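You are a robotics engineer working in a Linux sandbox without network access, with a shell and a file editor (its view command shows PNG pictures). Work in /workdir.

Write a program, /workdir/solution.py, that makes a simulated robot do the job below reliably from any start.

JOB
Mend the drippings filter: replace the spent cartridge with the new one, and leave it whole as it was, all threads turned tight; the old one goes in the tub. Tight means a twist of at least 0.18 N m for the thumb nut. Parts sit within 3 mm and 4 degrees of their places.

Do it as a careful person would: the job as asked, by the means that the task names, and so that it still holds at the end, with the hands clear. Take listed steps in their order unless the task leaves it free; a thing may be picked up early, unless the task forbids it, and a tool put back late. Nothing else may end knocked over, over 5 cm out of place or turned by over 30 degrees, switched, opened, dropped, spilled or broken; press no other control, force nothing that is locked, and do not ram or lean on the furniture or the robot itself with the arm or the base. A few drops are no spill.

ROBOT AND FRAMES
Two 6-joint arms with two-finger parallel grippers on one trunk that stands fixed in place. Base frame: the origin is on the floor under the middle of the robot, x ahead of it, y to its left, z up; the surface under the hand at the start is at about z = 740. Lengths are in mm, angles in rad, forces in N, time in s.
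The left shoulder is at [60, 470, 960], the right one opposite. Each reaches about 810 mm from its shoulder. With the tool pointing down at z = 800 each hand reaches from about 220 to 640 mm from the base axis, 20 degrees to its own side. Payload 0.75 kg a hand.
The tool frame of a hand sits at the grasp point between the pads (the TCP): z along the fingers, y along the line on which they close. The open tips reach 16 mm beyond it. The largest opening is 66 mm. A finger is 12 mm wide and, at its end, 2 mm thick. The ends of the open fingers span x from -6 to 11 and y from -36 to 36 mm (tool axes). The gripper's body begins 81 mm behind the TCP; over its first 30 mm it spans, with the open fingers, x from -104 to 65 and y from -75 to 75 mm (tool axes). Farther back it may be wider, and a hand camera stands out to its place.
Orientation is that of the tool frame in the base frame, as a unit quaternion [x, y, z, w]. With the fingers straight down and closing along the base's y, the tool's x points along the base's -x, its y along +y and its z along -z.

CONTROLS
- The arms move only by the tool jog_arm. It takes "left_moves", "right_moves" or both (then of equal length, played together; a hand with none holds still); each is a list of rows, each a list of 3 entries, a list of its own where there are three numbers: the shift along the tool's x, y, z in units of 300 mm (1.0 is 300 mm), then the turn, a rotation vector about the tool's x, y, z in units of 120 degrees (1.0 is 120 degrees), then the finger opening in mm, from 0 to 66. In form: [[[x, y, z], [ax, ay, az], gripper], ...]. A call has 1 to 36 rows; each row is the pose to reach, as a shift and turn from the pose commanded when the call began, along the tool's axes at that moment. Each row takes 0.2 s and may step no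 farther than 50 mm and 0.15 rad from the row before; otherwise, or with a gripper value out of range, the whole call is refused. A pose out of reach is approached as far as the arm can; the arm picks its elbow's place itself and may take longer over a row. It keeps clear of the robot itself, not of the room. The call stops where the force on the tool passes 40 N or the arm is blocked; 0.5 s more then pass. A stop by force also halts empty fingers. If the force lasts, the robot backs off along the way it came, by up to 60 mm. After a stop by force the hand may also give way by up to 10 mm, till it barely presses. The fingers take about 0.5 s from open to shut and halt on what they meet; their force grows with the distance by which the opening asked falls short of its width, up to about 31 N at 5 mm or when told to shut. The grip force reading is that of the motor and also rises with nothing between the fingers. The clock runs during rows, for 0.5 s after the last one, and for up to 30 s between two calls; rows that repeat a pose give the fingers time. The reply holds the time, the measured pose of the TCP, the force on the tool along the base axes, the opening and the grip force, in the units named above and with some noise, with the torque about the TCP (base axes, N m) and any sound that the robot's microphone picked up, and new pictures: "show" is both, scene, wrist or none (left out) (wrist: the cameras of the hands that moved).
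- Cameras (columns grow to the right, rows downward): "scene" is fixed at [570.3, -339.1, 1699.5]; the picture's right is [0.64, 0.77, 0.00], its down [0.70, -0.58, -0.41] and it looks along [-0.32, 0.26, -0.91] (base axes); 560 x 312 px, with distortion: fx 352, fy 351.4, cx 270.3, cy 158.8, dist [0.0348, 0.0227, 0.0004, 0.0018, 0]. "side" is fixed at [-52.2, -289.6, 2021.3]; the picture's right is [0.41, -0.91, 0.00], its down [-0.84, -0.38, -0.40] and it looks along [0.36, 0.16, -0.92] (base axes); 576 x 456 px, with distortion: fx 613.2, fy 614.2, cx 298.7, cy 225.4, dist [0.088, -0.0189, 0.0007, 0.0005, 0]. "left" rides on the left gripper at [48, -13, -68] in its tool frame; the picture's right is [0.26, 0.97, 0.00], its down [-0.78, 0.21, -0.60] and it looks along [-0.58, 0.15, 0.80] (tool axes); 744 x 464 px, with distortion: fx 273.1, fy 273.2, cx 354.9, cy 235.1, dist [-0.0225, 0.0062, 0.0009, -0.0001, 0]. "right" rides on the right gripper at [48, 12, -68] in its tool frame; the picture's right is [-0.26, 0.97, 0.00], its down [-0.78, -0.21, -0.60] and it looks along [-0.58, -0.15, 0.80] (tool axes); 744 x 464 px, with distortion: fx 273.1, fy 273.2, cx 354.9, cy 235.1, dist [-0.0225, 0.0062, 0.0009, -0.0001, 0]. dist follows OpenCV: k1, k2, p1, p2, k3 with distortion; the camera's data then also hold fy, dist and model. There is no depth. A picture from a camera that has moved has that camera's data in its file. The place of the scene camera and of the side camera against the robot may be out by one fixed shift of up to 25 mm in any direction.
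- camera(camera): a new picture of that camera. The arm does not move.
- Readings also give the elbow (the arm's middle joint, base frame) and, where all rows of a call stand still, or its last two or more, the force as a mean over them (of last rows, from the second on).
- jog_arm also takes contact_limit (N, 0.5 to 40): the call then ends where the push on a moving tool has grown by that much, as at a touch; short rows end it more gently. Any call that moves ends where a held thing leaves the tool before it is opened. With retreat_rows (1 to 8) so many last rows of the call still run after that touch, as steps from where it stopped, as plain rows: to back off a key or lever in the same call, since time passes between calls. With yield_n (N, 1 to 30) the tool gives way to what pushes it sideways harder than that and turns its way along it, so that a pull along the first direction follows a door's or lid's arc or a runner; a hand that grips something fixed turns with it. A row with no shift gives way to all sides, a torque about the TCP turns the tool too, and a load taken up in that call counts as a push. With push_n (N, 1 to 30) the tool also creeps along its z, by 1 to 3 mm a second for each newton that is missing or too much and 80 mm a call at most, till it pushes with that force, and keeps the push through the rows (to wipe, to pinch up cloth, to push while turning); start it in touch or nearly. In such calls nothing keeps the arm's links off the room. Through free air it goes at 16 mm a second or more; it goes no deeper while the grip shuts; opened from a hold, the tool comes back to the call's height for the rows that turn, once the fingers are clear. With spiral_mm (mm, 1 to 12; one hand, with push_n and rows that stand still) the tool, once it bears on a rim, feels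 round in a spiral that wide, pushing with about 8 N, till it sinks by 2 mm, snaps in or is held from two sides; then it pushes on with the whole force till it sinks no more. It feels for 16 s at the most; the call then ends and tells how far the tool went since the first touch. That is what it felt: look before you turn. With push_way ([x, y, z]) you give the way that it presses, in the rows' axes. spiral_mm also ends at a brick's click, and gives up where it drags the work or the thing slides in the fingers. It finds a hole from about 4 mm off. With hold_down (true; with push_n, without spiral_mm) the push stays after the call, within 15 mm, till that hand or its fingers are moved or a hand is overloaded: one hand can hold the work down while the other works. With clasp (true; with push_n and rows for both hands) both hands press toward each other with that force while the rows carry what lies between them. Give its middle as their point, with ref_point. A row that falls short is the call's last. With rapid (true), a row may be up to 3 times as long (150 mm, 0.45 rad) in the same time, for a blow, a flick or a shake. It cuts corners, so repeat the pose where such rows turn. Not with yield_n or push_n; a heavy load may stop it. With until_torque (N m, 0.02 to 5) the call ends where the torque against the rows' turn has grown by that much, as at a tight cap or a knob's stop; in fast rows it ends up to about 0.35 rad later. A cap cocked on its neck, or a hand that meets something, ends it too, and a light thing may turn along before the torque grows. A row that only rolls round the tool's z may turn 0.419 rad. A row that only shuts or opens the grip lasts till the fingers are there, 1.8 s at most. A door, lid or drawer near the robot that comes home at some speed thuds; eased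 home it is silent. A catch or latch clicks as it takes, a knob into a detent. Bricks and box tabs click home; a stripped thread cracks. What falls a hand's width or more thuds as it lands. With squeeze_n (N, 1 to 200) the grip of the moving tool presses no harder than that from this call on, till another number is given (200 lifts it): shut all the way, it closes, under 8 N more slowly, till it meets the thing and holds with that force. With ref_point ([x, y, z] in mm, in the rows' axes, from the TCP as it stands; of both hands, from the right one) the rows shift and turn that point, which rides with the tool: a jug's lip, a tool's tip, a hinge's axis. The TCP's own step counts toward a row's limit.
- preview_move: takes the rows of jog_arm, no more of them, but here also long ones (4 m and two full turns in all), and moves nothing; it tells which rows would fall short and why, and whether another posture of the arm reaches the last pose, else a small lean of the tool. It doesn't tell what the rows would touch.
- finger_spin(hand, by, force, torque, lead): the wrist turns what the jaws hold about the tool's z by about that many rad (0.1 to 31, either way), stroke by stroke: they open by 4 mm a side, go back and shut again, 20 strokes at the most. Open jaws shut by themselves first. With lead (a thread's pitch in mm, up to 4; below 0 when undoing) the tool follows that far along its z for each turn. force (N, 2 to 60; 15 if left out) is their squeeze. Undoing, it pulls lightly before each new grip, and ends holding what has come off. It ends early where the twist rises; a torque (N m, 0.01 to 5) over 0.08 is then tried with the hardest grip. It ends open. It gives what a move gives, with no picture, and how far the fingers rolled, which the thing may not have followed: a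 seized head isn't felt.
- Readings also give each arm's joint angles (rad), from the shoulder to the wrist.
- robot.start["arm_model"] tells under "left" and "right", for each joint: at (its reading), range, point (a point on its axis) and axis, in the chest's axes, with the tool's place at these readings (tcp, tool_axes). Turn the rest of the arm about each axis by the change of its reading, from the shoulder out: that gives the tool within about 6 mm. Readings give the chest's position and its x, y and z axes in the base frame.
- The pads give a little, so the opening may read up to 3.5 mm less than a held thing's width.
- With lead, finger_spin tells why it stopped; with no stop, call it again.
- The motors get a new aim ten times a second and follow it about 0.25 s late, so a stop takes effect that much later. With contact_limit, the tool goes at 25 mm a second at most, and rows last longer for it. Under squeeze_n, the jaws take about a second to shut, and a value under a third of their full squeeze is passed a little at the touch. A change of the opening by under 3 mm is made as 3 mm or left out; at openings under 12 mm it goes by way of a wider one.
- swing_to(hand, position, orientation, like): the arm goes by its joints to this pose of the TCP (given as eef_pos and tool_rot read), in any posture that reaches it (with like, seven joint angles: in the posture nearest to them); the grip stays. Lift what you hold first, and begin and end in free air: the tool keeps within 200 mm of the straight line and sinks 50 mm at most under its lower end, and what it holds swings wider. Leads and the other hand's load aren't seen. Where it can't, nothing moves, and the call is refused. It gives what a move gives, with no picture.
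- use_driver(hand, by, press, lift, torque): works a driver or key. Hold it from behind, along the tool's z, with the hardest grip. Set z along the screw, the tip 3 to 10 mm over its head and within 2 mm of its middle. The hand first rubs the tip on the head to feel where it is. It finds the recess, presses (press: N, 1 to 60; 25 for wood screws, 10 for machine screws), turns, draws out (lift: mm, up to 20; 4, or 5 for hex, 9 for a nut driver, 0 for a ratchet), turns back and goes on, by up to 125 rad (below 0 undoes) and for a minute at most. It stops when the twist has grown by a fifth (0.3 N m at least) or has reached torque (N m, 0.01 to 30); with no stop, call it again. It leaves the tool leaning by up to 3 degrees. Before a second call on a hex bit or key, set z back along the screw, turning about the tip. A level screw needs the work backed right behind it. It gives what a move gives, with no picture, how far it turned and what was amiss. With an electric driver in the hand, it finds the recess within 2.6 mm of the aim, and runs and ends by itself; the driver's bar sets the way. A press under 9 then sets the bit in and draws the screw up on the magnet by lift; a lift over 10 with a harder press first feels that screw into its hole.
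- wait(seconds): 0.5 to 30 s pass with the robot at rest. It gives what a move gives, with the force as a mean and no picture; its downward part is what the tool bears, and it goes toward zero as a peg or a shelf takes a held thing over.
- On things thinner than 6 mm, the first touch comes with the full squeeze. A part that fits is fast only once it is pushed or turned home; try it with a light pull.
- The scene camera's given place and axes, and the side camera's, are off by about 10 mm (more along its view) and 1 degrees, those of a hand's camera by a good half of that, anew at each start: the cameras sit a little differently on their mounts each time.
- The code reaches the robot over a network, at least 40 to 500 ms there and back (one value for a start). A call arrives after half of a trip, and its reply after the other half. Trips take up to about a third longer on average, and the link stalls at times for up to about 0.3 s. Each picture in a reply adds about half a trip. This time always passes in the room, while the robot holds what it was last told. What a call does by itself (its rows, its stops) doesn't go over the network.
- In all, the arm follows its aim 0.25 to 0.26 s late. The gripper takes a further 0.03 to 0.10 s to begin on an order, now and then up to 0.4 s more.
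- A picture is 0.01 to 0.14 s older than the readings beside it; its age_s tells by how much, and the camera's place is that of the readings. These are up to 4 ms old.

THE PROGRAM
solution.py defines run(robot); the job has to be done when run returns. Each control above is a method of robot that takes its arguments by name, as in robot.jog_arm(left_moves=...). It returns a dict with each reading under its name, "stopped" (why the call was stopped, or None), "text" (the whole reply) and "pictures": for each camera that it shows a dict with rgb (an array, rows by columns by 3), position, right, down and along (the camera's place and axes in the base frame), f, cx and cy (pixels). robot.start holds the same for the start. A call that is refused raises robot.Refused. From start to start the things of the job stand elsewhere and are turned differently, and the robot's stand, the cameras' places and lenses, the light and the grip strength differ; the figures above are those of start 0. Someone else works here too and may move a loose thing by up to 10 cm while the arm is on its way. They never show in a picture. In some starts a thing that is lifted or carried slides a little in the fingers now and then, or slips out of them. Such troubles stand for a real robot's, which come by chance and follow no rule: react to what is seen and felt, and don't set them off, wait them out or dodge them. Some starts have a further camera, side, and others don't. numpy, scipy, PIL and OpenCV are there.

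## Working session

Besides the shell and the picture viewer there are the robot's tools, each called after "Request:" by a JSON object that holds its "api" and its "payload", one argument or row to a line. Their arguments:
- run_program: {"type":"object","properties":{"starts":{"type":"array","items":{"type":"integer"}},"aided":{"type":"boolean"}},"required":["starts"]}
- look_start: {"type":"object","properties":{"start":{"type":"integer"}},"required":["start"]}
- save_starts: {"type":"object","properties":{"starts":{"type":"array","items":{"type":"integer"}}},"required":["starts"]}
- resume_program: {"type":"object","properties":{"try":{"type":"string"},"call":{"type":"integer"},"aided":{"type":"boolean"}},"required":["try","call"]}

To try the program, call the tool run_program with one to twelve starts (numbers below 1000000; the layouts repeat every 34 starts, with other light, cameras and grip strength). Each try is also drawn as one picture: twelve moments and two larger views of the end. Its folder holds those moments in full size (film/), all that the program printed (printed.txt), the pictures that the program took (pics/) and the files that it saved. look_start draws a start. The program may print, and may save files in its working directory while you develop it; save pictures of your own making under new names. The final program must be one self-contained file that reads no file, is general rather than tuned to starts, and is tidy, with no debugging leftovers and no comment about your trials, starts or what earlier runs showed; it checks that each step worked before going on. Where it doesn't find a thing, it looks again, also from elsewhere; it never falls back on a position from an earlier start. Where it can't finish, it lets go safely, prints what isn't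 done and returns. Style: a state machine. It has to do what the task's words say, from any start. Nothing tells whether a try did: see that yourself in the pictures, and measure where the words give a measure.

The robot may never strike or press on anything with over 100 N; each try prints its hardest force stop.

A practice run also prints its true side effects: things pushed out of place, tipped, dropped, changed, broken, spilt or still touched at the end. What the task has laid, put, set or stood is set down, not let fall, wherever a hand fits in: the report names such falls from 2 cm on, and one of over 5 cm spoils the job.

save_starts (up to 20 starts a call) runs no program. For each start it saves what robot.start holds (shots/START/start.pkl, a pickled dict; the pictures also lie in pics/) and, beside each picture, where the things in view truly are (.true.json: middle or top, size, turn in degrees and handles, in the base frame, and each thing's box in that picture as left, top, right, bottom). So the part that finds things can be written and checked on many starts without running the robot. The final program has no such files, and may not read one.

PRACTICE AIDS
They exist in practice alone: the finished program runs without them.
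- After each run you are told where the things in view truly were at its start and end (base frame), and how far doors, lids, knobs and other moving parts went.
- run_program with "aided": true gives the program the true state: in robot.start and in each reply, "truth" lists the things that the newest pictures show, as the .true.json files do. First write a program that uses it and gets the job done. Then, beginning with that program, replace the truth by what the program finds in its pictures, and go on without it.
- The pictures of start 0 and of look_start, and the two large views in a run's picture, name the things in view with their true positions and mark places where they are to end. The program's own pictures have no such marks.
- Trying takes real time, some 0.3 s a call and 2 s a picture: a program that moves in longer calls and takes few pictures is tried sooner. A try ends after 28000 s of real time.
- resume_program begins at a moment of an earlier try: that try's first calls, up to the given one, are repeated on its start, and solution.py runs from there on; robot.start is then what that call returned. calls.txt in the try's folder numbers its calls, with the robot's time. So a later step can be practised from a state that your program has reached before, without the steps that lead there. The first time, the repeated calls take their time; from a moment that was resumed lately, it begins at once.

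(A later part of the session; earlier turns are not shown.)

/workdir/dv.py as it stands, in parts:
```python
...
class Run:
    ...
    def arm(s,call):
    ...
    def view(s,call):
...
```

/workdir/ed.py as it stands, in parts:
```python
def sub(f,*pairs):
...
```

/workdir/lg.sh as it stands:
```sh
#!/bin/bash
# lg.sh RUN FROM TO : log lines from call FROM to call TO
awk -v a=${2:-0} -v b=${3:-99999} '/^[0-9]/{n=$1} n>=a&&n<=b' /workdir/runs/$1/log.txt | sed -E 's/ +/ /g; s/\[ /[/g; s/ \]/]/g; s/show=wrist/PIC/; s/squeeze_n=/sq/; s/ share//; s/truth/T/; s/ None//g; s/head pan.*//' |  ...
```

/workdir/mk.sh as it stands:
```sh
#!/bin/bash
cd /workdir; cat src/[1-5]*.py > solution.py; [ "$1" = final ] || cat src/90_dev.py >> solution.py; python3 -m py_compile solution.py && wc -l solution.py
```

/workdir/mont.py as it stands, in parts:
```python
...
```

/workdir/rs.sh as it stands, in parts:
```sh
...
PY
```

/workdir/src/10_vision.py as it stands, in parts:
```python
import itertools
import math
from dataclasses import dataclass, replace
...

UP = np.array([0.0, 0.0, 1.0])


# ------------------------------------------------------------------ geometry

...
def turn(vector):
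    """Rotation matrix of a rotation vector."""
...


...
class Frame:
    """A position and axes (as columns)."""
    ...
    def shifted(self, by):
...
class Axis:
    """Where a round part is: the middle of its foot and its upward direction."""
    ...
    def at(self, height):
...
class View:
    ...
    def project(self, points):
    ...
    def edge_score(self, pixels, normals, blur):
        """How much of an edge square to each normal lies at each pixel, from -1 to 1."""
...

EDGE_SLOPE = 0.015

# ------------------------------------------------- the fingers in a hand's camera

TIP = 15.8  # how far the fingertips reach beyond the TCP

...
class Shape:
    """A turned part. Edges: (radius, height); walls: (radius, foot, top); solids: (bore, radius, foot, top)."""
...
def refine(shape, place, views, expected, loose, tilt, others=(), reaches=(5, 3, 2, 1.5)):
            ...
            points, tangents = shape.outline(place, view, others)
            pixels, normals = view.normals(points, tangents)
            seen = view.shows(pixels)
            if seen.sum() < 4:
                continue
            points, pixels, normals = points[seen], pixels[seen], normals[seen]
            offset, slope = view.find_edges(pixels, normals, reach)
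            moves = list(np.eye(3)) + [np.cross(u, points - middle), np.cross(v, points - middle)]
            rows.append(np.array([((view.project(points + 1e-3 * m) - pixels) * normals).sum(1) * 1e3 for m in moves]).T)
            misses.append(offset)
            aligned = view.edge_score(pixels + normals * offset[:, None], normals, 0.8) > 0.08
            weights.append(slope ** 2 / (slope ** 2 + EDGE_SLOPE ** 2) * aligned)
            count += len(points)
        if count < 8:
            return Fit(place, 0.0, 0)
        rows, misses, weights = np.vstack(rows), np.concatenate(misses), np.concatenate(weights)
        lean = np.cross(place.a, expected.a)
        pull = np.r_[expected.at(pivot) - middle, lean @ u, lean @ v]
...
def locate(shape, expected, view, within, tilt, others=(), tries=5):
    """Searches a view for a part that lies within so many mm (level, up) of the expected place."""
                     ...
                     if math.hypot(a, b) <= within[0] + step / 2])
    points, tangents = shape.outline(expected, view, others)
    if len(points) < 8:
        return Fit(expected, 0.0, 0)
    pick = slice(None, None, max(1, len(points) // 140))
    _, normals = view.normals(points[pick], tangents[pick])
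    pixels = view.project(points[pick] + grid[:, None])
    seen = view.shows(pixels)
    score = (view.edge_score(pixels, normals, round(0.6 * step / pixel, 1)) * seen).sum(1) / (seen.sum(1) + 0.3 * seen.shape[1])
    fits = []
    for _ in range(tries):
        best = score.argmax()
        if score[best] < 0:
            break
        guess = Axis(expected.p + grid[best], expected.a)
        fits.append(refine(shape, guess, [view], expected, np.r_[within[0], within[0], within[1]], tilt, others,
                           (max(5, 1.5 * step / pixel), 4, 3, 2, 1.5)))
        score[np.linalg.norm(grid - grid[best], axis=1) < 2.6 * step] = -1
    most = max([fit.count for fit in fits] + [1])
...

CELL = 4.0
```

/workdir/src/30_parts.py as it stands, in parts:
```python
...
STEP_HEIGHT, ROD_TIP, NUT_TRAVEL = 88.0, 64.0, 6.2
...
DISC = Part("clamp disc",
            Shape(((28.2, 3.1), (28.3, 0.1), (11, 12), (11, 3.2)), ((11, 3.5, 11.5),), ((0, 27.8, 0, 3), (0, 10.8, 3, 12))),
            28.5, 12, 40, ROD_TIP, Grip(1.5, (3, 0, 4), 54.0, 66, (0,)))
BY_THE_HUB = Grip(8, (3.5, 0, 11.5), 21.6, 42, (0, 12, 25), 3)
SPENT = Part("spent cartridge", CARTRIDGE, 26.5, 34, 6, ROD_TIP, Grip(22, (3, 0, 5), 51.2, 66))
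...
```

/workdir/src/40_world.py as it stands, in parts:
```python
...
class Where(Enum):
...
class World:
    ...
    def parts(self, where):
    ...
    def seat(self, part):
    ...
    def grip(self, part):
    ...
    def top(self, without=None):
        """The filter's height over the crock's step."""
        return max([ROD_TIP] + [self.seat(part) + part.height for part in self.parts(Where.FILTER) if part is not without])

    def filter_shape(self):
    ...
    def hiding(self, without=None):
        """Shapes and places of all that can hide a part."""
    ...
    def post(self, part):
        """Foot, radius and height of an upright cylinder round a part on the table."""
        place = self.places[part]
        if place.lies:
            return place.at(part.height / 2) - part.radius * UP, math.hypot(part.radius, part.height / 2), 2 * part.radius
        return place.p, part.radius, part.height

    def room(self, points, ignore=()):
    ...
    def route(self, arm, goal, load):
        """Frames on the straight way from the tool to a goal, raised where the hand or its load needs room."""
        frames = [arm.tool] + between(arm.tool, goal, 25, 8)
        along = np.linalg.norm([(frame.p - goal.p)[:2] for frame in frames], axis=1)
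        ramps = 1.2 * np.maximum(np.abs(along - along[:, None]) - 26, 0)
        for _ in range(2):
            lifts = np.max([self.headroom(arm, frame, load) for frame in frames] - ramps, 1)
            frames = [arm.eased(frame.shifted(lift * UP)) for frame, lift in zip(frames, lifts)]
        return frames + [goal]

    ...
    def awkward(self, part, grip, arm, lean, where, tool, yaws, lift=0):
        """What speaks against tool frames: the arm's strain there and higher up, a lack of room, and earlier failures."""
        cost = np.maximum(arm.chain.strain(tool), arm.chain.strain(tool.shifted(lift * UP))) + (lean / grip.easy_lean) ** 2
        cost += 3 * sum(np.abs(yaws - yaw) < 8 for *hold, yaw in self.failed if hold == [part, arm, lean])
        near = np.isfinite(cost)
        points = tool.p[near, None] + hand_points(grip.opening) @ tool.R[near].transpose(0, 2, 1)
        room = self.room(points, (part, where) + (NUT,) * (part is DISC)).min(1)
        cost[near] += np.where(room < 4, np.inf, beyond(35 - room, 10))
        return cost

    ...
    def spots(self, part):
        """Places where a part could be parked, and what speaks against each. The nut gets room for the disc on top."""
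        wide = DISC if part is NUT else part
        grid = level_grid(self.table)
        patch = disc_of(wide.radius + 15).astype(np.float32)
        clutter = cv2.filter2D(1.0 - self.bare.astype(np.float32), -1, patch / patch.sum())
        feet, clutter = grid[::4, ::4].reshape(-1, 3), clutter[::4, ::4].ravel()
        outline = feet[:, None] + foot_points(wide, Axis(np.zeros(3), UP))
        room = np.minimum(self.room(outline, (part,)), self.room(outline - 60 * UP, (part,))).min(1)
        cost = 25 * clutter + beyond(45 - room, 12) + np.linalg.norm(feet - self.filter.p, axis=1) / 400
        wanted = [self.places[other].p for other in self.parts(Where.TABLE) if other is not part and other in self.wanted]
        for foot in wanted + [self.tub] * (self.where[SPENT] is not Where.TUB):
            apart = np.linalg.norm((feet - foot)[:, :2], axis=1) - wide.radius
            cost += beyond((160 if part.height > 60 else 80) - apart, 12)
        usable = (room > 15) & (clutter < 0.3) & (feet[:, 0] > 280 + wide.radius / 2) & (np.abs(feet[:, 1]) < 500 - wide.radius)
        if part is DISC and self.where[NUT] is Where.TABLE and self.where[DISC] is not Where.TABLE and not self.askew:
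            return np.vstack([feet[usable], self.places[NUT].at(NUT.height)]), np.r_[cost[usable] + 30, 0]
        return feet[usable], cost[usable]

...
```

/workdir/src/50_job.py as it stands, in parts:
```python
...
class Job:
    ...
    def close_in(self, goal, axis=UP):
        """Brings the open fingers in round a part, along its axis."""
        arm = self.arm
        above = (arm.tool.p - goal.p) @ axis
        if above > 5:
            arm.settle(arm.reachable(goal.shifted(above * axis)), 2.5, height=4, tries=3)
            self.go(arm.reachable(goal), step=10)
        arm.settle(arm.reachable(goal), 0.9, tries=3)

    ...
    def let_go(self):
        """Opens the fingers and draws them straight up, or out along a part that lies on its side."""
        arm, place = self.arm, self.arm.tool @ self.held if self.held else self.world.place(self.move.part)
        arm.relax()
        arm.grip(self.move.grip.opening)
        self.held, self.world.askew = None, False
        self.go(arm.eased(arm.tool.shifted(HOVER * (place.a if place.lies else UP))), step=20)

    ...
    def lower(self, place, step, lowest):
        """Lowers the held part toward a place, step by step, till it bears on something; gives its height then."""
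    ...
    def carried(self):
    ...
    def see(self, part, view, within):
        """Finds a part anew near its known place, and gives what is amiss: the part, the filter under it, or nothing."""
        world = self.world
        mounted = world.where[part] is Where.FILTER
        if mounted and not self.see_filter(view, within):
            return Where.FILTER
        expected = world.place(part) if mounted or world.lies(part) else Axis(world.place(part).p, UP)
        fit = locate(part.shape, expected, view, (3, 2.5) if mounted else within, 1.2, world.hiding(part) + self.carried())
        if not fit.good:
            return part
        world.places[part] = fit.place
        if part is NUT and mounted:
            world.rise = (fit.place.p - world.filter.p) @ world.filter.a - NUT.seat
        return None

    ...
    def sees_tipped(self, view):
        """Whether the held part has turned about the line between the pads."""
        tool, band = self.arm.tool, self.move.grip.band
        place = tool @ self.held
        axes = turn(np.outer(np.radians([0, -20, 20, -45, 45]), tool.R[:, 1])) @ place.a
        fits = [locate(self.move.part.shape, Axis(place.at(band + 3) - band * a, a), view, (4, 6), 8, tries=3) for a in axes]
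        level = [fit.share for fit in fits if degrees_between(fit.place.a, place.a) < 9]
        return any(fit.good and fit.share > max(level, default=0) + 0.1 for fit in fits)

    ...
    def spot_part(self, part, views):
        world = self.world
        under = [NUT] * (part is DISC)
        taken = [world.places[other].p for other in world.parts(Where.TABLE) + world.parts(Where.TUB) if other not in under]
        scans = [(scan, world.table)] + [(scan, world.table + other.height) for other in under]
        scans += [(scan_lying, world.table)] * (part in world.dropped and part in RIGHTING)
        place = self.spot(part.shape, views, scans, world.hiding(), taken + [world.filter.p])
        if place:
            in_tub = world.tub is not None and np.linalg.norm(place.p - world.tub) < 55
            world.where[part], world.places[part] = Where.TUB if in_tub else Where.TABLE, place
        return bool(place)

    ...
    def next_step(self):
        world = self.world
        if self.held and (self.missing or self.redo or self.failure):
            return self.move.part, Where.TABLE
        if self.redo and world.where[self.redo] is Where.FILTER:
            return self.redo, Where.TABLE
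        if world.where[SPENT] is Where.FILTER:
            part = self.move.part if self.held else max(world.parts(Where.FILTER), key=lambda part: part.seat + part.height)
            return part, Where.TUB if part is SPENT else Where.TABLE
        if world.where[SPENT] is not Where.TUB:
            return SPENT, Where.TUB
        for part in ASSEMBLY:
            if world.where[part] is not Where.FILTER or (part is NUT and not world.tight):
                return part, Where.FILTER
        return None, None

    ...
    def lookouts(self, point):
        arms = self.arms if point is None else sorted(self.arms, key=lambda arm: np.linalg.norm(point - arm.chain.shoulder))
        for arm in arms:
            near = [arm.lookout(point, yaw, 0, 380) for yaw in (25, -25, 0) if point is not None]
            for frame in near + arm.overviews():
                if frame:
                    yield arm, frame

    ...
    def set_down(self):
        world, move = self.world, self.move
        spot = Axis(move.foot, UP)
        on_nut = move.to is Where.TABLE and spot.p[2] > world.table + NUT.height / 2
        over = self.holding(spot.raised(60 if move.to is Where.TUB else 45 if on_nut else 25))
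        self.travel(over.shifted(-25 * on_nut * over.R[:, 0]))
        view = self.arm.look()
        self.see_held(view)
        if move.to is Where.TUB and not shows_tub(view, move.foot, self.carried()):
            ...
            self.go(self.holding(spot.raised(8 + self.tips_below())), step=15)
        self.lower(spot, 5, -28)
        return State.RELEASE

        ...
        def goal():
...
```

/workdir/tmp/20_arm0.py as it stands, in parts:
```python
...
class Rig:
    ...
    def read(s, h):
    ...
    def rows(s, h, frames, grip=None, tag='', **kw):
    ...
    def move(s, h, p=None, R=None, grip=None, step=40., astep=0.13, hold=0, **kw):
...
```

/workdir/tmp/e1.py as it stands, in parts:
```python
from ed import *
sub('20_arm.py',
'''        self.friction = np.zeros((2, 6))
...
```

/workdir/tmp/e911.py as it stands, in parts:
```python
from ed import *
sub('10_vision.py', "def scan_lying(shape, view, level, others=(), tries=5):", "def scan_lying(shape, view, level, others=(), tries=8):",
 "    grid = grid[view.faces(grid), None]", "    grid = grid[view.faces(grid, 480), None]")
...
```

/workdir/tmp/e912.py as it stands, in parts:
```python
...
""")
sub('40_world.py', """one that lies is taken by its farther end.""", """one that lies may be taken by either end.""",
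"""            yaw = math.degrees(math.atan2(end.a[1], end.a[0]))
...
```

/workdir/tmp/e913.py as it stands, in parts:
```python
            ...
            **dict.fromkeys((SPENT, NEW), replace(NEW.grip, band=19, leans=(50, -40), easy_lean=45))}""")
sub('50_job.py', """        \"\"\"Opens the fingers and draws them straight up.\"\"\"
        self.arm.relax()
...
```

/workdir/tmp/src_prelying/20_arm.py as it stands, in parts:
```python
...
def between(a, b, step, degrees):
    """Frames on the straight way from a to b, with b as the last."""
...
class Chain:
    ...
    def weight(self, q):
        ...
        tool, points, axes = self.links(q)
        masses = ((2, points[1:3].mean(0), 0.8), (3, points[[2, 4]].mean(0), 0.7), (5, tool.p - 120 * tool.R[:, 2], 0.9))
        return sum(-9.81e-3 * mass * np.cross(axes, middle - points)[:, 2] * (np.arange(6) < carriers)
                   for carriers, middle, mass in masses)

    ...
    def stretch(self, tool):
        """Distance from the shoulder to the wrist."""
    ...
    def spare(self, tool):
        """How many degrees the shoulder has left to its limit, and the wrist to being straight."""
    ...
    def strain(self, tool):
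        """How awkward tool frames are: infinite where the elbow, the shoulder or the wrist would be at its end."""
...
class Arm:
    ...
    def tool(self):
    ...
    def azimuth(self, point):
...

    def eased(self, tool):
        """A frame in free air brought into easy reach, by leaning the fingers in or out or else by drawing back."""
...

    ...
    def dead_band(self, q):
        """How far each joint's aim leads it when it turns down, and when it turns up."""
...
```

```bash
cd /workdir && cat > tmp/e914.py <<'E'
from ed import *
sub('20_arm.py', """    def eased(self, tool):""", """    def yaw(self, tool):
        \"\"\"A tool frame's yaw, counted so that it lies within half a turn of the arm's way to it.\"\"\"
        way = self.azimuth(tool.p)
        return way + (math.degrees(math.atan2(-tool.R[0, 1], tool.R[1, 1])) - way + 180) % 360 - 180

    def eased(self, tool):""")
sub('40_world.py', """        frames = [arm.tool] + between(arm.tool, goal, 25, 8)
""", """        frames = [arm.tool]
        swivel = arm.yaw(goal) - arm.yaw(arm.tool)
        if abs(swivel) > 160:  # the shortest turn might lead through the wrist's stop
            halfway = Frame((arm.tool.p + goal.p) / 2, turn(UP * math.radians(swivel / 2)) @ arm.tool.R)
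            frames += between(arm.tool, halfway, 25, 8)
        frames += between(frames[-1], goal, 25, 8)
""")
E
PYTHONPATH=. python3 tmp/e914.py; python3 - <<'E'
import glob,re,numpy as np
D=[]
for f in glob.glob('runs/0[34][0369]_*/log.txt'):
    L=open(f).read().split('\n'); st=None; prev=None
    for i,l in enumerate(L):
        if l.startswith('== ') and l.split()[1].isupper(): prev,st=st,l
        m=re.match(r'\s+fit see share .* moved \[(.*)\]',l)
        if m and st.startswith('== RELEASE') and prev.startswith('== SET_DOWN'): D.append((float(m[1].split()[2]),f[5:17],st[11:26]))
D.sort(); print(len(D),D[:8],np.percentile([d[0] for d in D],[1,5,50,95]))
E
```

```text
Traceback (most recent call last):
  File "<stdin>", line 8, in <module>
AttributeError: 'NoneType' object has no attribute 'startswith'
```

```bash
cd /workdir && cat > t37.py <<'E'
import glob,re,sys,numpy as np
D=[]
for f in [f for g in sys.argv[1:] for f in glob.glob(g+'/log.txt')]:
    L=open(f).read().split('\n'); st=prev=''
    for i,l in enumerate(L):
        if l.startswith('== ') and l.split()[1].isupper(): prev,st=st,l
        m=re.match(r'\s+fit see share .* moved \[(.*)\]',l)
        if m and st.startswith('== RELEASE') and prev.startswith('== SET_DOWN'): D.append((float(m[1].split()[2]),f[5:17],st[11:26]))
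D.sort(); print(len(D),D[:8],np.percentile([d[0] for d in D],[1,5,50,95]))
E
python3 t37.py 'runs/036_*' 'runs/039_*' 'runs/040_*' 'runs/043_*'
```

```text
285 [(-4.8, '036_start46/', 'spent cartridge'), (-3.0, '039_start32/', 'thumb nut rise '), (-2.7, '040_start111', 'thumb nut rise '), (-2.6, '039_start42/', 'thumb nut rise '), (-2.4, '043_start123', 'thumb nut rise '), (-2.2, '040_start106', 'thumb nut rise '), (-1.9, '036_start41/', 'thumb nut rise '), (-1.9, '036_start68/', 'thumb nut rise ')] [-2.616 -1.5    0.2    3.04 ]
```

```bash
cd /workdir && ./rs.sh 043_start116 84 CHOOSE tmp/x_lie.py
```

```text
['CHOOSE', 'APPROACH']
```

Request:
{"api": "resume_program", "payload": {
  "try": "043_start116",
  "call": 84,
  "aided": true
}}

```text
start 116: the program ran to its end; ended at 330 s after 86 calls; force stops 0; side effects: none; picture: runs/050_start116/film.png
truly, at the start (base frame, mm): drippings crock middle [321.0, 67.0, 816.0], turned -145.0 degrees; new cartridge middle [318.0, -110.0, 757.0], turned -74.0 degrees; hopper sleeve middle [321.0, 67.0, 875.0], turned -145.0 degrees; strainer basket middle [321.0, 67.0, 918.0], turned -145.0 degrees; filter lid middle [321.0, 67.0, 945.0], turned -145.0 degrees; scrap top [396.0, -332.0, 744.0], turned -72.0 degrees; tub middle [396.0, -332.0, 760.0], turned -72.0 degrees; drippings filter leaflet middle [591.0, 65.0, 873.0], turned -108.0 degrees
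truly, at the end (base frame, mm): drippings crock middle [321.0, 67.0, 816.0], turned -145.0 degrees; red seal disc middle [321.0, 67.0, 831.0], turned -145.0 degrees; new cartridge middle [570.0, -421.0, 757.0], turned -109.0 degrees; clamp disc middle [321.0, 67.0, 874.0], turned -145.0 degrees; hopper sleeve middle [548.0, 413.0, 795.0], turned -95.0 degrees; strainer basket middle [388.0, 395.0, 754.0], turned -101.0 degrees; filter lid middle [389.0, 235.0, 759.0], turned -123.0 degrees; thumb nut middle [321.0, 67.0, 887.0], turned -145.0 degrees; spent cartridge middle [321.0, 67.0, 851.0], turned -145.0 degrees; scrap top [396.0, -332.0, 744.0], turned -72.0 degrees; tub middle [396.0, -332.0, 760.0], turned -72.0 degrees; kit label middle [347.0, 650.0, 815.0], turned -90.0 degrees; label feeder middle [373.0, 650.0, 777.0], turned -90.0 degrees
```

```bash
cd /workdir && ./lg.sh 050_start116 0 999 | grep -E "^==|T (new|hopper)|see " | grep -v CHOOSE | cut -c1-100 | head -70; ./rs.sh 043_start113 86 CHOOSE tmp/x_lie.py
```

```text
== exp new cartridge 19.32 right 114.2 55.03 [306.06 -194.99 767.25]
 T new cartridge [318.0, -110.0, 757.0] -74.0 0
 T hopper sleeve [548.0, 413.0, 795.0] -95.0 0
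 fit see 0.59/241 [319.7 -109.2 740.2] [-0.3 -1.2] moved [3.2 4.8 -0.2] 
 T new cartridge [317.0, -109.0, 782.0] -74.0 1
== SEARCH new cartridge rise 0.0
 T new cartridge [303.0, -195.0, 766.0] 145.0 90
== APPROACH new cartridge right 50 w51 yaw 54 76 TABLE [616. -312. 741.] rise 0.0
 fit see 0.61/241 [295.1 -208.7 767.5] [33.1 46.8] moved [1.9 2.6 2.2] 
 fit see 0.55/291 [294.7 -208.5 767.9] [32.9 46.9] moved [-0.3 0.2 0.4] 
== GRASP new cartridge rise 0.0
 T new cartridge [305.0, -193.0, 796.0] 149.0 89
== SET_DOWN new cartridge rise 0.0
 T new cartridge [618.0, -307.0, 789.0] -123.0 1
== RELEASE new cartridge rise 0.0
 T new cartridge [617.0, -308.0, 757.0] -123.0 0
 fit see 0.17/170 [616.9 -311.5 745.7] [0.3 0.2] moved [-1.5 -1.3 -9.8] BAD
 fit see 0.94/36 [618.1 -311.1 740.8] [-0.5 0.] moved [-0.3 -0.9 -14.6] 
== exp new cartridge 13.27 right 75.88 -62.07 [529.35 -225.23 767.25]
 fit see 0.65/224 [619.3 -308.9 740.5] [-0.4 0.] moved [1.2 2.2 -0.3] 
 T new cartridge [619.0, -308.0, 785.0] -123.0 0
== SEARCH new cartridge rise 0.0
 T new cartridge [537.0, -222.0, 766.0] 21.0 90
== APPROACH new cartridge right -40 w51 yaw 106 -75 TABLE [568. -424. 741.] rise 0.0
 fit see 0.57/189 [535.8 -206.3 763.] [15.9 -54.8] moved [9.4 6.8 -0.8] 
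 fit see 0.54/212 [534.2 -206. 765.2] [17.2 -54.5] moved [-1.6 0.3 2.2] 
== GRASP new cartridge rise 0.0
 T new cartridge [538.0, -222.0, 793.0] 20.0 90
== SET_DOWN new cartridge rise 0.0
 T new cartridge [569.0, -422.0, 782.0] -109.0 1
== RELEASE new cartridge rise 0.0
 T new cartridge [570.0, -421.0, 757.0] -109.0 0
 fit see 0.76/198 [571.2 -423.6 742.] [-1.4 0.5] moved [0.3 -0.1 0.5] 
== exp hopper sleeve inf left 52.96 -83.28 [300.3 -121.32 795.25]
== cpu 28.31
['CHOOSE', 'APPROACH']
```

Request:
{"api": "resume_program", "payload": {
  "try": "043_start113",
  "call": 86,
  "aided": true
}}

```text
start 113: the program ran to its end; ended at 229 s after 36 calls; force stops 0; side effects: none; picture: runs/051_start113/film.png
truly, at the start (base frame, mm): drippings crock middle [348.0, 30.0, 816.0], turned -90.0 degrees; new cartridge middle [544.0, -6.0, 757.0], turned 154.0 degrees; hopper sleeve middle [348.0, 30.0, 875.0], turned -90.0 degrees; strainer basket middle [348.0, 30.0, 918.0], turned -90.0 degrees; filter lid middle [348.0, 30.0, 945.0], turned -90.0 degrees; scrap top [358.0, -203.0, 744.0], turned -77.0 degrees; tub middle [358.0, -203.0, 760.0], turned -77.0 degrees
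truly, at the end (base frame, mm): drippings crock middle [348.0, 30.0, 816.0], turned -90.0 degrees; red seal disc middle [348.0, 30.0, 831.0], turned -90.0 degrees; new cartridge middle [544.0, -6.0, 757.0], turned 154.0 degrees; clamp disc middle [348.0, 30.0, 874.0], turned -90.0 degrees; hopper sleeve middle [425.0, 341.0, 795.0], turned 22.0 degrees; strainer basket middle [322.0, 229.0, 754.0], turned -77.0 degrees; filter lid middle [468.0, 164.0, 759.0], turned -70.0 degrees; thumb nut middle [348.0, 30.0, 887.0], turned -90.0 degrees; spent cartridge middle [348.0, 30.0, 851.0], turned -90.0 degrees; scrap top [358.0, -203.0, 744.0], turned -77.0 degrees; kit label middle [397.0, 650.0, 815.0], turned -90.0 degrees; label feeder middle [423.0, 650.0, 777.0], turned -90.0 degrees; tub middle [358.0, -203.0, 760.0], turned -77.0 degrees
truly, parts that move: green box right inner wall turns from 90 (shut) to 0 (open) degrees: 0 at the start, 0 to 0 on the way, 0 at the end; green box right wall top turns from 90 (shut) to 0 (open) degrees: 0 at the start, 0 to 0 on the way, 0 at the end
```

```bash
cd /workdir && ./lg.sh 051_start113 12 999 | grep -E "^==|T (new|hopper)|see |sq200" | grep -v CHOOSE | cut -c1-110 | head -30
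```

```text
== SEARCH hopper sleeve rise 0.0
 T hopper sleeve [438.0, 338.0, 795.0] -24.0 90
== APPROACH hopper sleeve left -50 w5 yaw -112 -19 TABLE [424. 344. 740.] rise 0.0
 fit see 0.71/396 [408.3 290.1 793.] [22.7 52.6] moved [1.3 -4.7 -0.2] 
 fit see 0.75/361 [408. 290.1 793.3] [22.6 52.6] moved [-0.3 -0. 0.3] 
== GRASP hopper sleeve rise 0.0
25 l 2 sq200 t 213.5 [497.9 364.4 794.5] [-15.5 -32.9] F [-9 -1 3] Tz 0.03 roll -2.25 gap 5.6 
 T hopper sleeve [437.0, 339.0, 804.0] -37.0 80
== SET_DOWN hopper sleeve rise 0.0
 T hopper sleeve [421.0, 348.0, 809.0] 21.0 10
== RELEASE hopper sleeve rise 0.0
34 l 2 sq200 t 226.9 [448.5 395.2 851.1] [-40.7 14.3] F [2 0 -2] Tz -0.01 roll -0.07 gap 32.0 
 T hopper sleeve [425.0, 341.0, 795.0] 22.0 0
 fit see 0.45/382 [420.5 344.8 742.3] [0.2 -0.7] moved [-5.6 -0.5 -8.7] 
== cpu 10.2
```

```bash
cd /workdir && ./lg.sh 050_start116 0 999 | grep -A14 "== SET_DOWN" | head -14 | cut -c1-120; python3 - <<'E'
exec(open('dv.py').read())
R=Run('050_start116')
for c in range(33,40):
    a=R.arm(c); print(c,np.degrees(a.q),np.degrees(a.aim-a.q),a.chain.stretch(a.tool).round(),np.round(a.chain.spare(a.tool)), np.degrees(a.dead_band(a.q))[:,1:3].ravel())
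print(np.degrees(a.chain.range.T))
E
```

```text
== SET_DOWN new cartridge rise 0.0
35 r 21 t 235.2 [616.7 -314.6 800.] [11.8 42.6] F [-14 0 5] Tz -0.17 roll -2.00 gap 51.2 
36 r 1 PIC t 236.0 [617. -314.6 800.] [11.8 42.6] F [-15 1 4] Tz -0.14 roll -2.00 gap 51.2 
 T new cartridge [618.0, -307.0, 789.0] -123.0 1
 fit see_held 0.69/255 [619.6 -307.4 773.4] [-1.5 -0.6] moved [0.6 1.5 1.8] 
37 r 3 t 237.5 [615.7 -316.3 782.2] [11.2 42.8] F [-14 0 5] Tz -0.19 roll -2.02 gap 51.2 
38 r 1 t 238.4 [616.1 -317.6 782.1] [11.2 42.9] F [-15 1 5] Tz -0.29 roll -2.02 gap 51.2 
== RELEASE new cartridge rise 0.0
39 r 1 t 239.2 [616.4 -316.7 782.9] [11.2 43.1] F [0 0 -3] Tz -0.15 roll -2.02 gap 51.2 
40 r 2 sq200 t 240.4 [617. -316.5 783.9] [11.4 43.2] F [4 1 -4] Tz -0.18 roll -2.02 gap 66.0 
41 r 4 t 241.8 [618.6 -314.8 831.5] [11.7 43.6] F [16 0 -7] Tz -0.24 roll -1.95 gap 66.0 
42 r 1 PIC t 242.6 [618.5 -314.8 831.5] [11.7 43.6] F [15 0 -7] Tz -0.22 roll -1.95 gap 66.0 
 T new cartridge [617.0, -308.0, 757.0] -123.0 0
 fit see 0.17/170 [616.9 -311.5 745.7] [0.3 0.2] moved [-1.5 -1.3 -9.8] BAD
33 [51.27 45.52 79.03 -5.33 94.07 -5.21] [-0.07  4.27 -0.68 -0.02 -2.13 -0.15] 503.0 [25. 94.] [-2.61 -0.75 -0.12  0.13]
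34 [51.27 45.47 79.06 -5.33 94.13 -5.21] [-0.07 -1.79  0.03 -0.02  0.67 -0.19] 503.0 [25. 94.] [-2.56 -0.75 -0.11  0.12]
35 [   1.4    51.57   74.18   61.03   56.91 -114.82] [ 49.8   -7.89   4.91 -66.38  37.89 109.42] 517.0 [19. 36.] [-2.8  -0.81 -0.2   0.07]
36 [   1.4    51.61   74.1    61.02   56.92 -114.82] [-0.26  0.28 -0.8  -0.75  0.29  0.41] 517.0 [19. 36.] [-2.84 -0.81 -0.2   0.06]
37 [   1.14   54.     73.26   61.57   57.01 -115.91] [-0.   -2.12  0.04 -1.31  0.2   1.5 ] 519.0 [17. 36.] [-2.86 -0.81 -0.21  0.07]
38 [   0.97   54.1    73.12   61.59   57.19 -115.91] [-0.15  0.14 -0.76 -0.55 -0.01  0.36] 520.0 [16. 36.] [-2.89 -0.81 -0.21  0.06]
39 [   1.     54.11   73.09   61.89   57.27 -115.51] [-0.2   0.   -0.79 -1.24 -0.09  0.57] 520.0 [16. 36.] [-2.89 -0.81 -0.21  0.06]
[[-175. -104.    2. -175. -105. -175.]
 [ 175.   70.  178.  175.  126.  175.]]
```

```bash
cd /workdir && cat > tmp/e915.py <<'E'
from ed import *
sub('50_job.py', """        self.lower(spot, 5, -28)
""", """        if self.lower(spot, 5, -28) > 6:  # a joint that sticks feels like a touch
            self.lower(spot, 8, -28)
""")
sub('10_vision.py', """import itertools
""", '''"""Replaces the cartridge of the drippings filter.

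The filter is taken apart from the top (lid, strainer basket, hopper sleeve, thumb nut, clamp disc), the spent
cartridge goes in the tub, and the filter is built up again round the new one. All parts are round, and are found
by fitting their outlines to the edges in the hand cameras' pictures. The class Job is the state machine.

Lengths are in mm; angles are in degrees for yaw, lean and tilt, and in rad for joints.
"""
import itertools
''', """UP = np.array([0.0, 0.0, 1.0])
""", """UP = np.array([0.0, 0.0, 1.0])
EDGE_SLOPE = 0.015  # the change of tone per pixel from which on an edge counts
CELL = 4.0          # the spacing of the maps of the table
""", """

EDGE_SLOPE = 0.015

# ---""", """

# ---""", """

CELL = 4.0
""", "")
E
PYTHONPATH=. python3 tmp/e915.py; ./mk.sh final; awk 'length>120{print FILENAME": "FNR": "length}' src/[1-5]*.py; python3 -m pyflakes solution.py 2>&1 | head; python3 -m pycodestyle --max-line-length=130 solution.py 2>&1 | head; sed -n 1,28p solution.py; grep -n -B6 -A3 "the arms$" solution.py
```

```text
1962 solution.py
src/10_vision.py: 379: 121
src/10_vision.py: 418: 128
src/20_arm.py: 58: 121
src/30_parts.py: 62: 124
src/40_world.py: 97: 123
src/40_world.py: 117: 122
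src/40_world.py: 163: 122
src/40_world.py: 164: 123
src/40_world.py: 209: 122
src/40_world.py: 213: 128
src/50_job.py: 161: 121
src/50_job.py: 167: 123
src/50_job.py: 187: 125
src/50_job.py: 202: 124
src/50_job.py: 273: 124
src/50_job.py: 321: 124
python3.13: No module named pyflakes
python3.13: No module named pycodestyle
"""Replaces the cartridge of the drippings filter.

The filter is taken apart from the top (lid, strainer basket, hopper sleeve, thumb nut, clamp disc), the spent
cartridge goes in the tub, and the filter is built up again round the new one. All parts are round, and are found
by fitting their outlines to the edges in the hand cameras' pictures. The class Job is the state machine.

Lengths are in mm; angles are in degrees for yaw, lean and tilt, and in rad for joints.
"""
import itertools
import math
from dataclasses import dataclass, replace
from enum import Enum, auto

import cv2
import numpy as np
from scipy.optimize import least_squares
from scipy.spatial.transform import Rotation

UP = np.array([0.0, 0.0, 1.0])
EDGE_SLOPE = 0.015  # the change of tone per pixel from which on an edge counts
CELL = 4.0          # the spacing of the maps of the table


# ------------------------------------------------------------------ geometry

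def unit(v):
    v = np.asarray(v, float)
    return v / np.linalg.norm(v, axis=-1, keepdims=True)
479-def level_grid(z):
480-    """Points over the whole working area at a height, CELL mm apart."""
481-    x, y = np.mgrid[120:720:CELL, -600:600:CELL]
482-    return np.dstack([x, y, np.full(x.shape, z)])
483-
484-
485:# ------------------------------------------------------------------ the arms
486-
487-def pointing(yaw, lean=0.0):
488-    """Tool axes with the fingers down, their tips leant toward yaw and the camera behind (degrees)."""
```

```bash
cd /workdir && cat > tmp/e916.py <<'E'
from ed import *
sub('10_vision.py',
"""            rows.append(np.array([((view.project(points + 1e-3 * m) - pixels) * normals).sum(1) * 1e3 for m in moves]).T)
""", """            rows.append(1e3 * np.array([((view.project(points + m / 1e3) - pixels) * normals).sum(1) for m in moves]).T)
""",
"""    score = (view.edge_score(pixels, normals, round(0.6 * step / pixel, 1)) * seen).sum(1) / (seen.sum(1) + 0.3 * seen.shape[1])
""", """    score = (view.edge_score(pixels, normals, round(0.6 * step / pixel, 1)) * seen).sum(1)
    score = score / (seen.sum(1) + 0.3 * seen.shape[1])
""")
sub('20_arm.py',
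"""        masses = ((2, points[1:3].mean(0), 0.8), (3, points[[2, 4]].mean(0), 0.7), (5, tool.p - 120 * tool.R[:, 2], 0.9))
""", """        masses = ((2, points[1:3].mean(0), 0.8), (3, points[[2, 4]].mean(0), 0.7),
                  (5, tool.p - 120 * tool.R[:, 2], 0.9))
""")
sub('30_parts.py',
"""            Shape(((28.2, 3.1), (28.3, 0.1), (11, 12), (11, 3.2)), ((11, 3.5, 11.5),), ((0, 27.8, 0, 3), (0, 10.8, 3, 12))),
""", """            Shape(((28.2, 3.1), (28.3, 0.1), (11, 12), (11, 3.2)), ((11, 3.5, 11.5),),
                  ((0, 27.8, 0, 3), (0, 10.8, 3, 12))),
""")
sub('40_world.py',
"""        return max([ROD_TIP] + [self.seat(part) + part.height for part in self.parts(Where.FILTER) if part is not without])
""", """        parts = [part for part in self.parts(Where.FILTER) if part is not without]
        return max([ROD_TIP] + [self.seat(part) + part.height for part in parts])
""",
"""        if place.lies:
            return place.at(part.height / 2) - part.radius * UP, math.hypot(part.radius, part.height / 2), 2 * part.radius
        return place.p, part.radius, part.height
""", """        if not place.lies:
            return place.p, part.radius, part.height
        return place.at(part.height / 2) - part.radius * UP, math.hypot(part.radius, part.height / 2), 2 * part.radius
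""",
"""        \"\"\"What speaks against tool frames: the arm's strain there and higher up, a lack of room, and earlier failures.\"\"\"
        cost = np.maximum(arm.chain.strain(tool), arm.chain.strain(tool.shifted(lift * UP))) + (lean / grip.easy_lean) ** 2
""", """        \"\"\"What speaks against tool frames: strain there and higher up, a lack of room, and holds that failed.\"\"\"
        cost = np.maximum(arm.chain.strain(tool), arm.chain.strain(tool.shifted(lift * UP)))
        cost += (lean / grip.easy_lean) ** 2
""",
"""        wanted = [self.places[other].p for other in self.parts(Where.TABLE) if other is not part and other in self.wanted]
""", """        wanted = [self.places[other].p for other in self.parts(Where.TABLE) if other in self.wanted - {part}]
""",
"""        usable = (room > 15) & (clutter < 0.3) & (feet[:, 0] > 280 + wide.radius / 2) & (np.abs(feet[:, 1]) < 500 - wide.radius)
""", """        well_in = (feet[:, 0] > 280 + wide.radius / 2) & (np.abs(feet[:, 1]) < 500 - wide.radius)
        usable = well_in & (room > 15) & (clutter < 0.3)
""")
sub('50_job.py',
"""        fit = locate(part.shape, expected, view, (3, 2.5) if mounted else within, 1.2, world.hiding(part) + self.carried())
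""", """        others = world.hiding(part) + self.carried()
        fit = locate(part.shape, expected, view, (3, 2.5) if mounted else within, 1.2, others)
""",
"""        fits = [locate(self.move.part.shape, Axis(place.at(band + 3) - band * a, a), view, (4, 6), 8, tries=3) for a in axes]
""", """        guesses = [Axis(place.at(band + 3) - band * a, a) for a in axes]
        fits = [locate(self.move.part.shape, guess, view, (4, 6), 8, tries=3) for guess in guesses]
""",
"""        taken = [world.places[other].p for other in world.parts(Where.TABLE) + world.parts(Where.TUB) if other not in under]
""", """        taken = [world.places[other].p for other in world.parts(Where.TABLE) + world.parts(Where.TUB)
                 if other not in under]
""",
"""            part = self.move.part if self.held else max(world.parts(Where.FILTER), key=lambda part: part.seat + part.height)
""", """            topmost = max(world.parts(Where.FILTER), key=lambda part: part.seat + part.height)
            part = self.move.part if self.held else topmost
""",
"""        arms = self.arms if point is None else sorted(self.arms, key=lambda arm: np.linalg.norm(point - arm.chain.shoulder))
        for arm in arms:
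""", """        for arm in sorted(self.arms, key=lambda arm: point is not None and np.linalg.norm(point - arm.chain.shoulder)):
""",
"""        arm, place = self.arm, self.arm.tool @ self.held if self.held else self.world.place(self.move.part)
""", """        arm = self.arm
        place = arm.tool @ self.held if self.held else self.world.place(self.move.part)
""")
E
PYTHONPATH=. python3 tmp/e916.py;  awk 'length>120{print FILENAME": "FNR": "length": "$0}' src/[1-5]*.py; ./mk.sh final; python3 - <<'E'
import ast,re
src=open('/workdir/solution.py').read(); t=ast.parse(src)
names=[n.name for n in ast.walk(t) if isinstance(n,(ast.FunctionDef,ast.ClassDef))]+[x.id for n in t.body if isinstance(n,ast.Assign) for tg in n.targets for x in ast.walk(tg) if isinstance(x,ast.Name)]
names+=[n.attr for n in ast.walk(t) if isinstance(n,ast.Attribute) and isinstance(n.ctx,ast.Store)]
print([n for n in set(names) if len(re.findall(r'\b'+n+r'\b',src))<2])
for f in ast.walk(t):
    if isinstance(f,ast.FunctionDef):
        st={n.id for n in ast.walk(f) if isinstance(n,ast.Name) and isinstance(n.ctx,ast.Store)}|{a.arg for a in f.args.args}
        ld={n.id for n in ast.walk(f) if isinstance(n,ast.Name) and isinstance(n.ctx,ast.Load)}
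        u=st-ld-{'_','self'}
        if u: print(f.name,u)
E
```

```text
src/50_job.py: 162: 121:         """Finds a part anew near its known place, and gives what is amiss: the part, the filter under it, or nothing."""
1972 solution.py
['unscrew', 'release', 'choose', '__matmul__', 'finish', 'give_up', 'tighten', '__add__', 'set_down', 'recover', 'survey', 'approach']
```

```bash
cd /workdir && python3 - <<'E'
from ed import *
sub('50_job.py', "Finds a part anew near its known place, and gives what is amiss: the part, the filter under it, or nothing.", "Finds a part anew near its known place; gives what is amiss: the part, the filter under it, or nothing.")
E
rm -rf tmp/src_ctx10; cp -r src tmp/src_ctx10; ./mk.sh
```

```text
2058 solution.py
```

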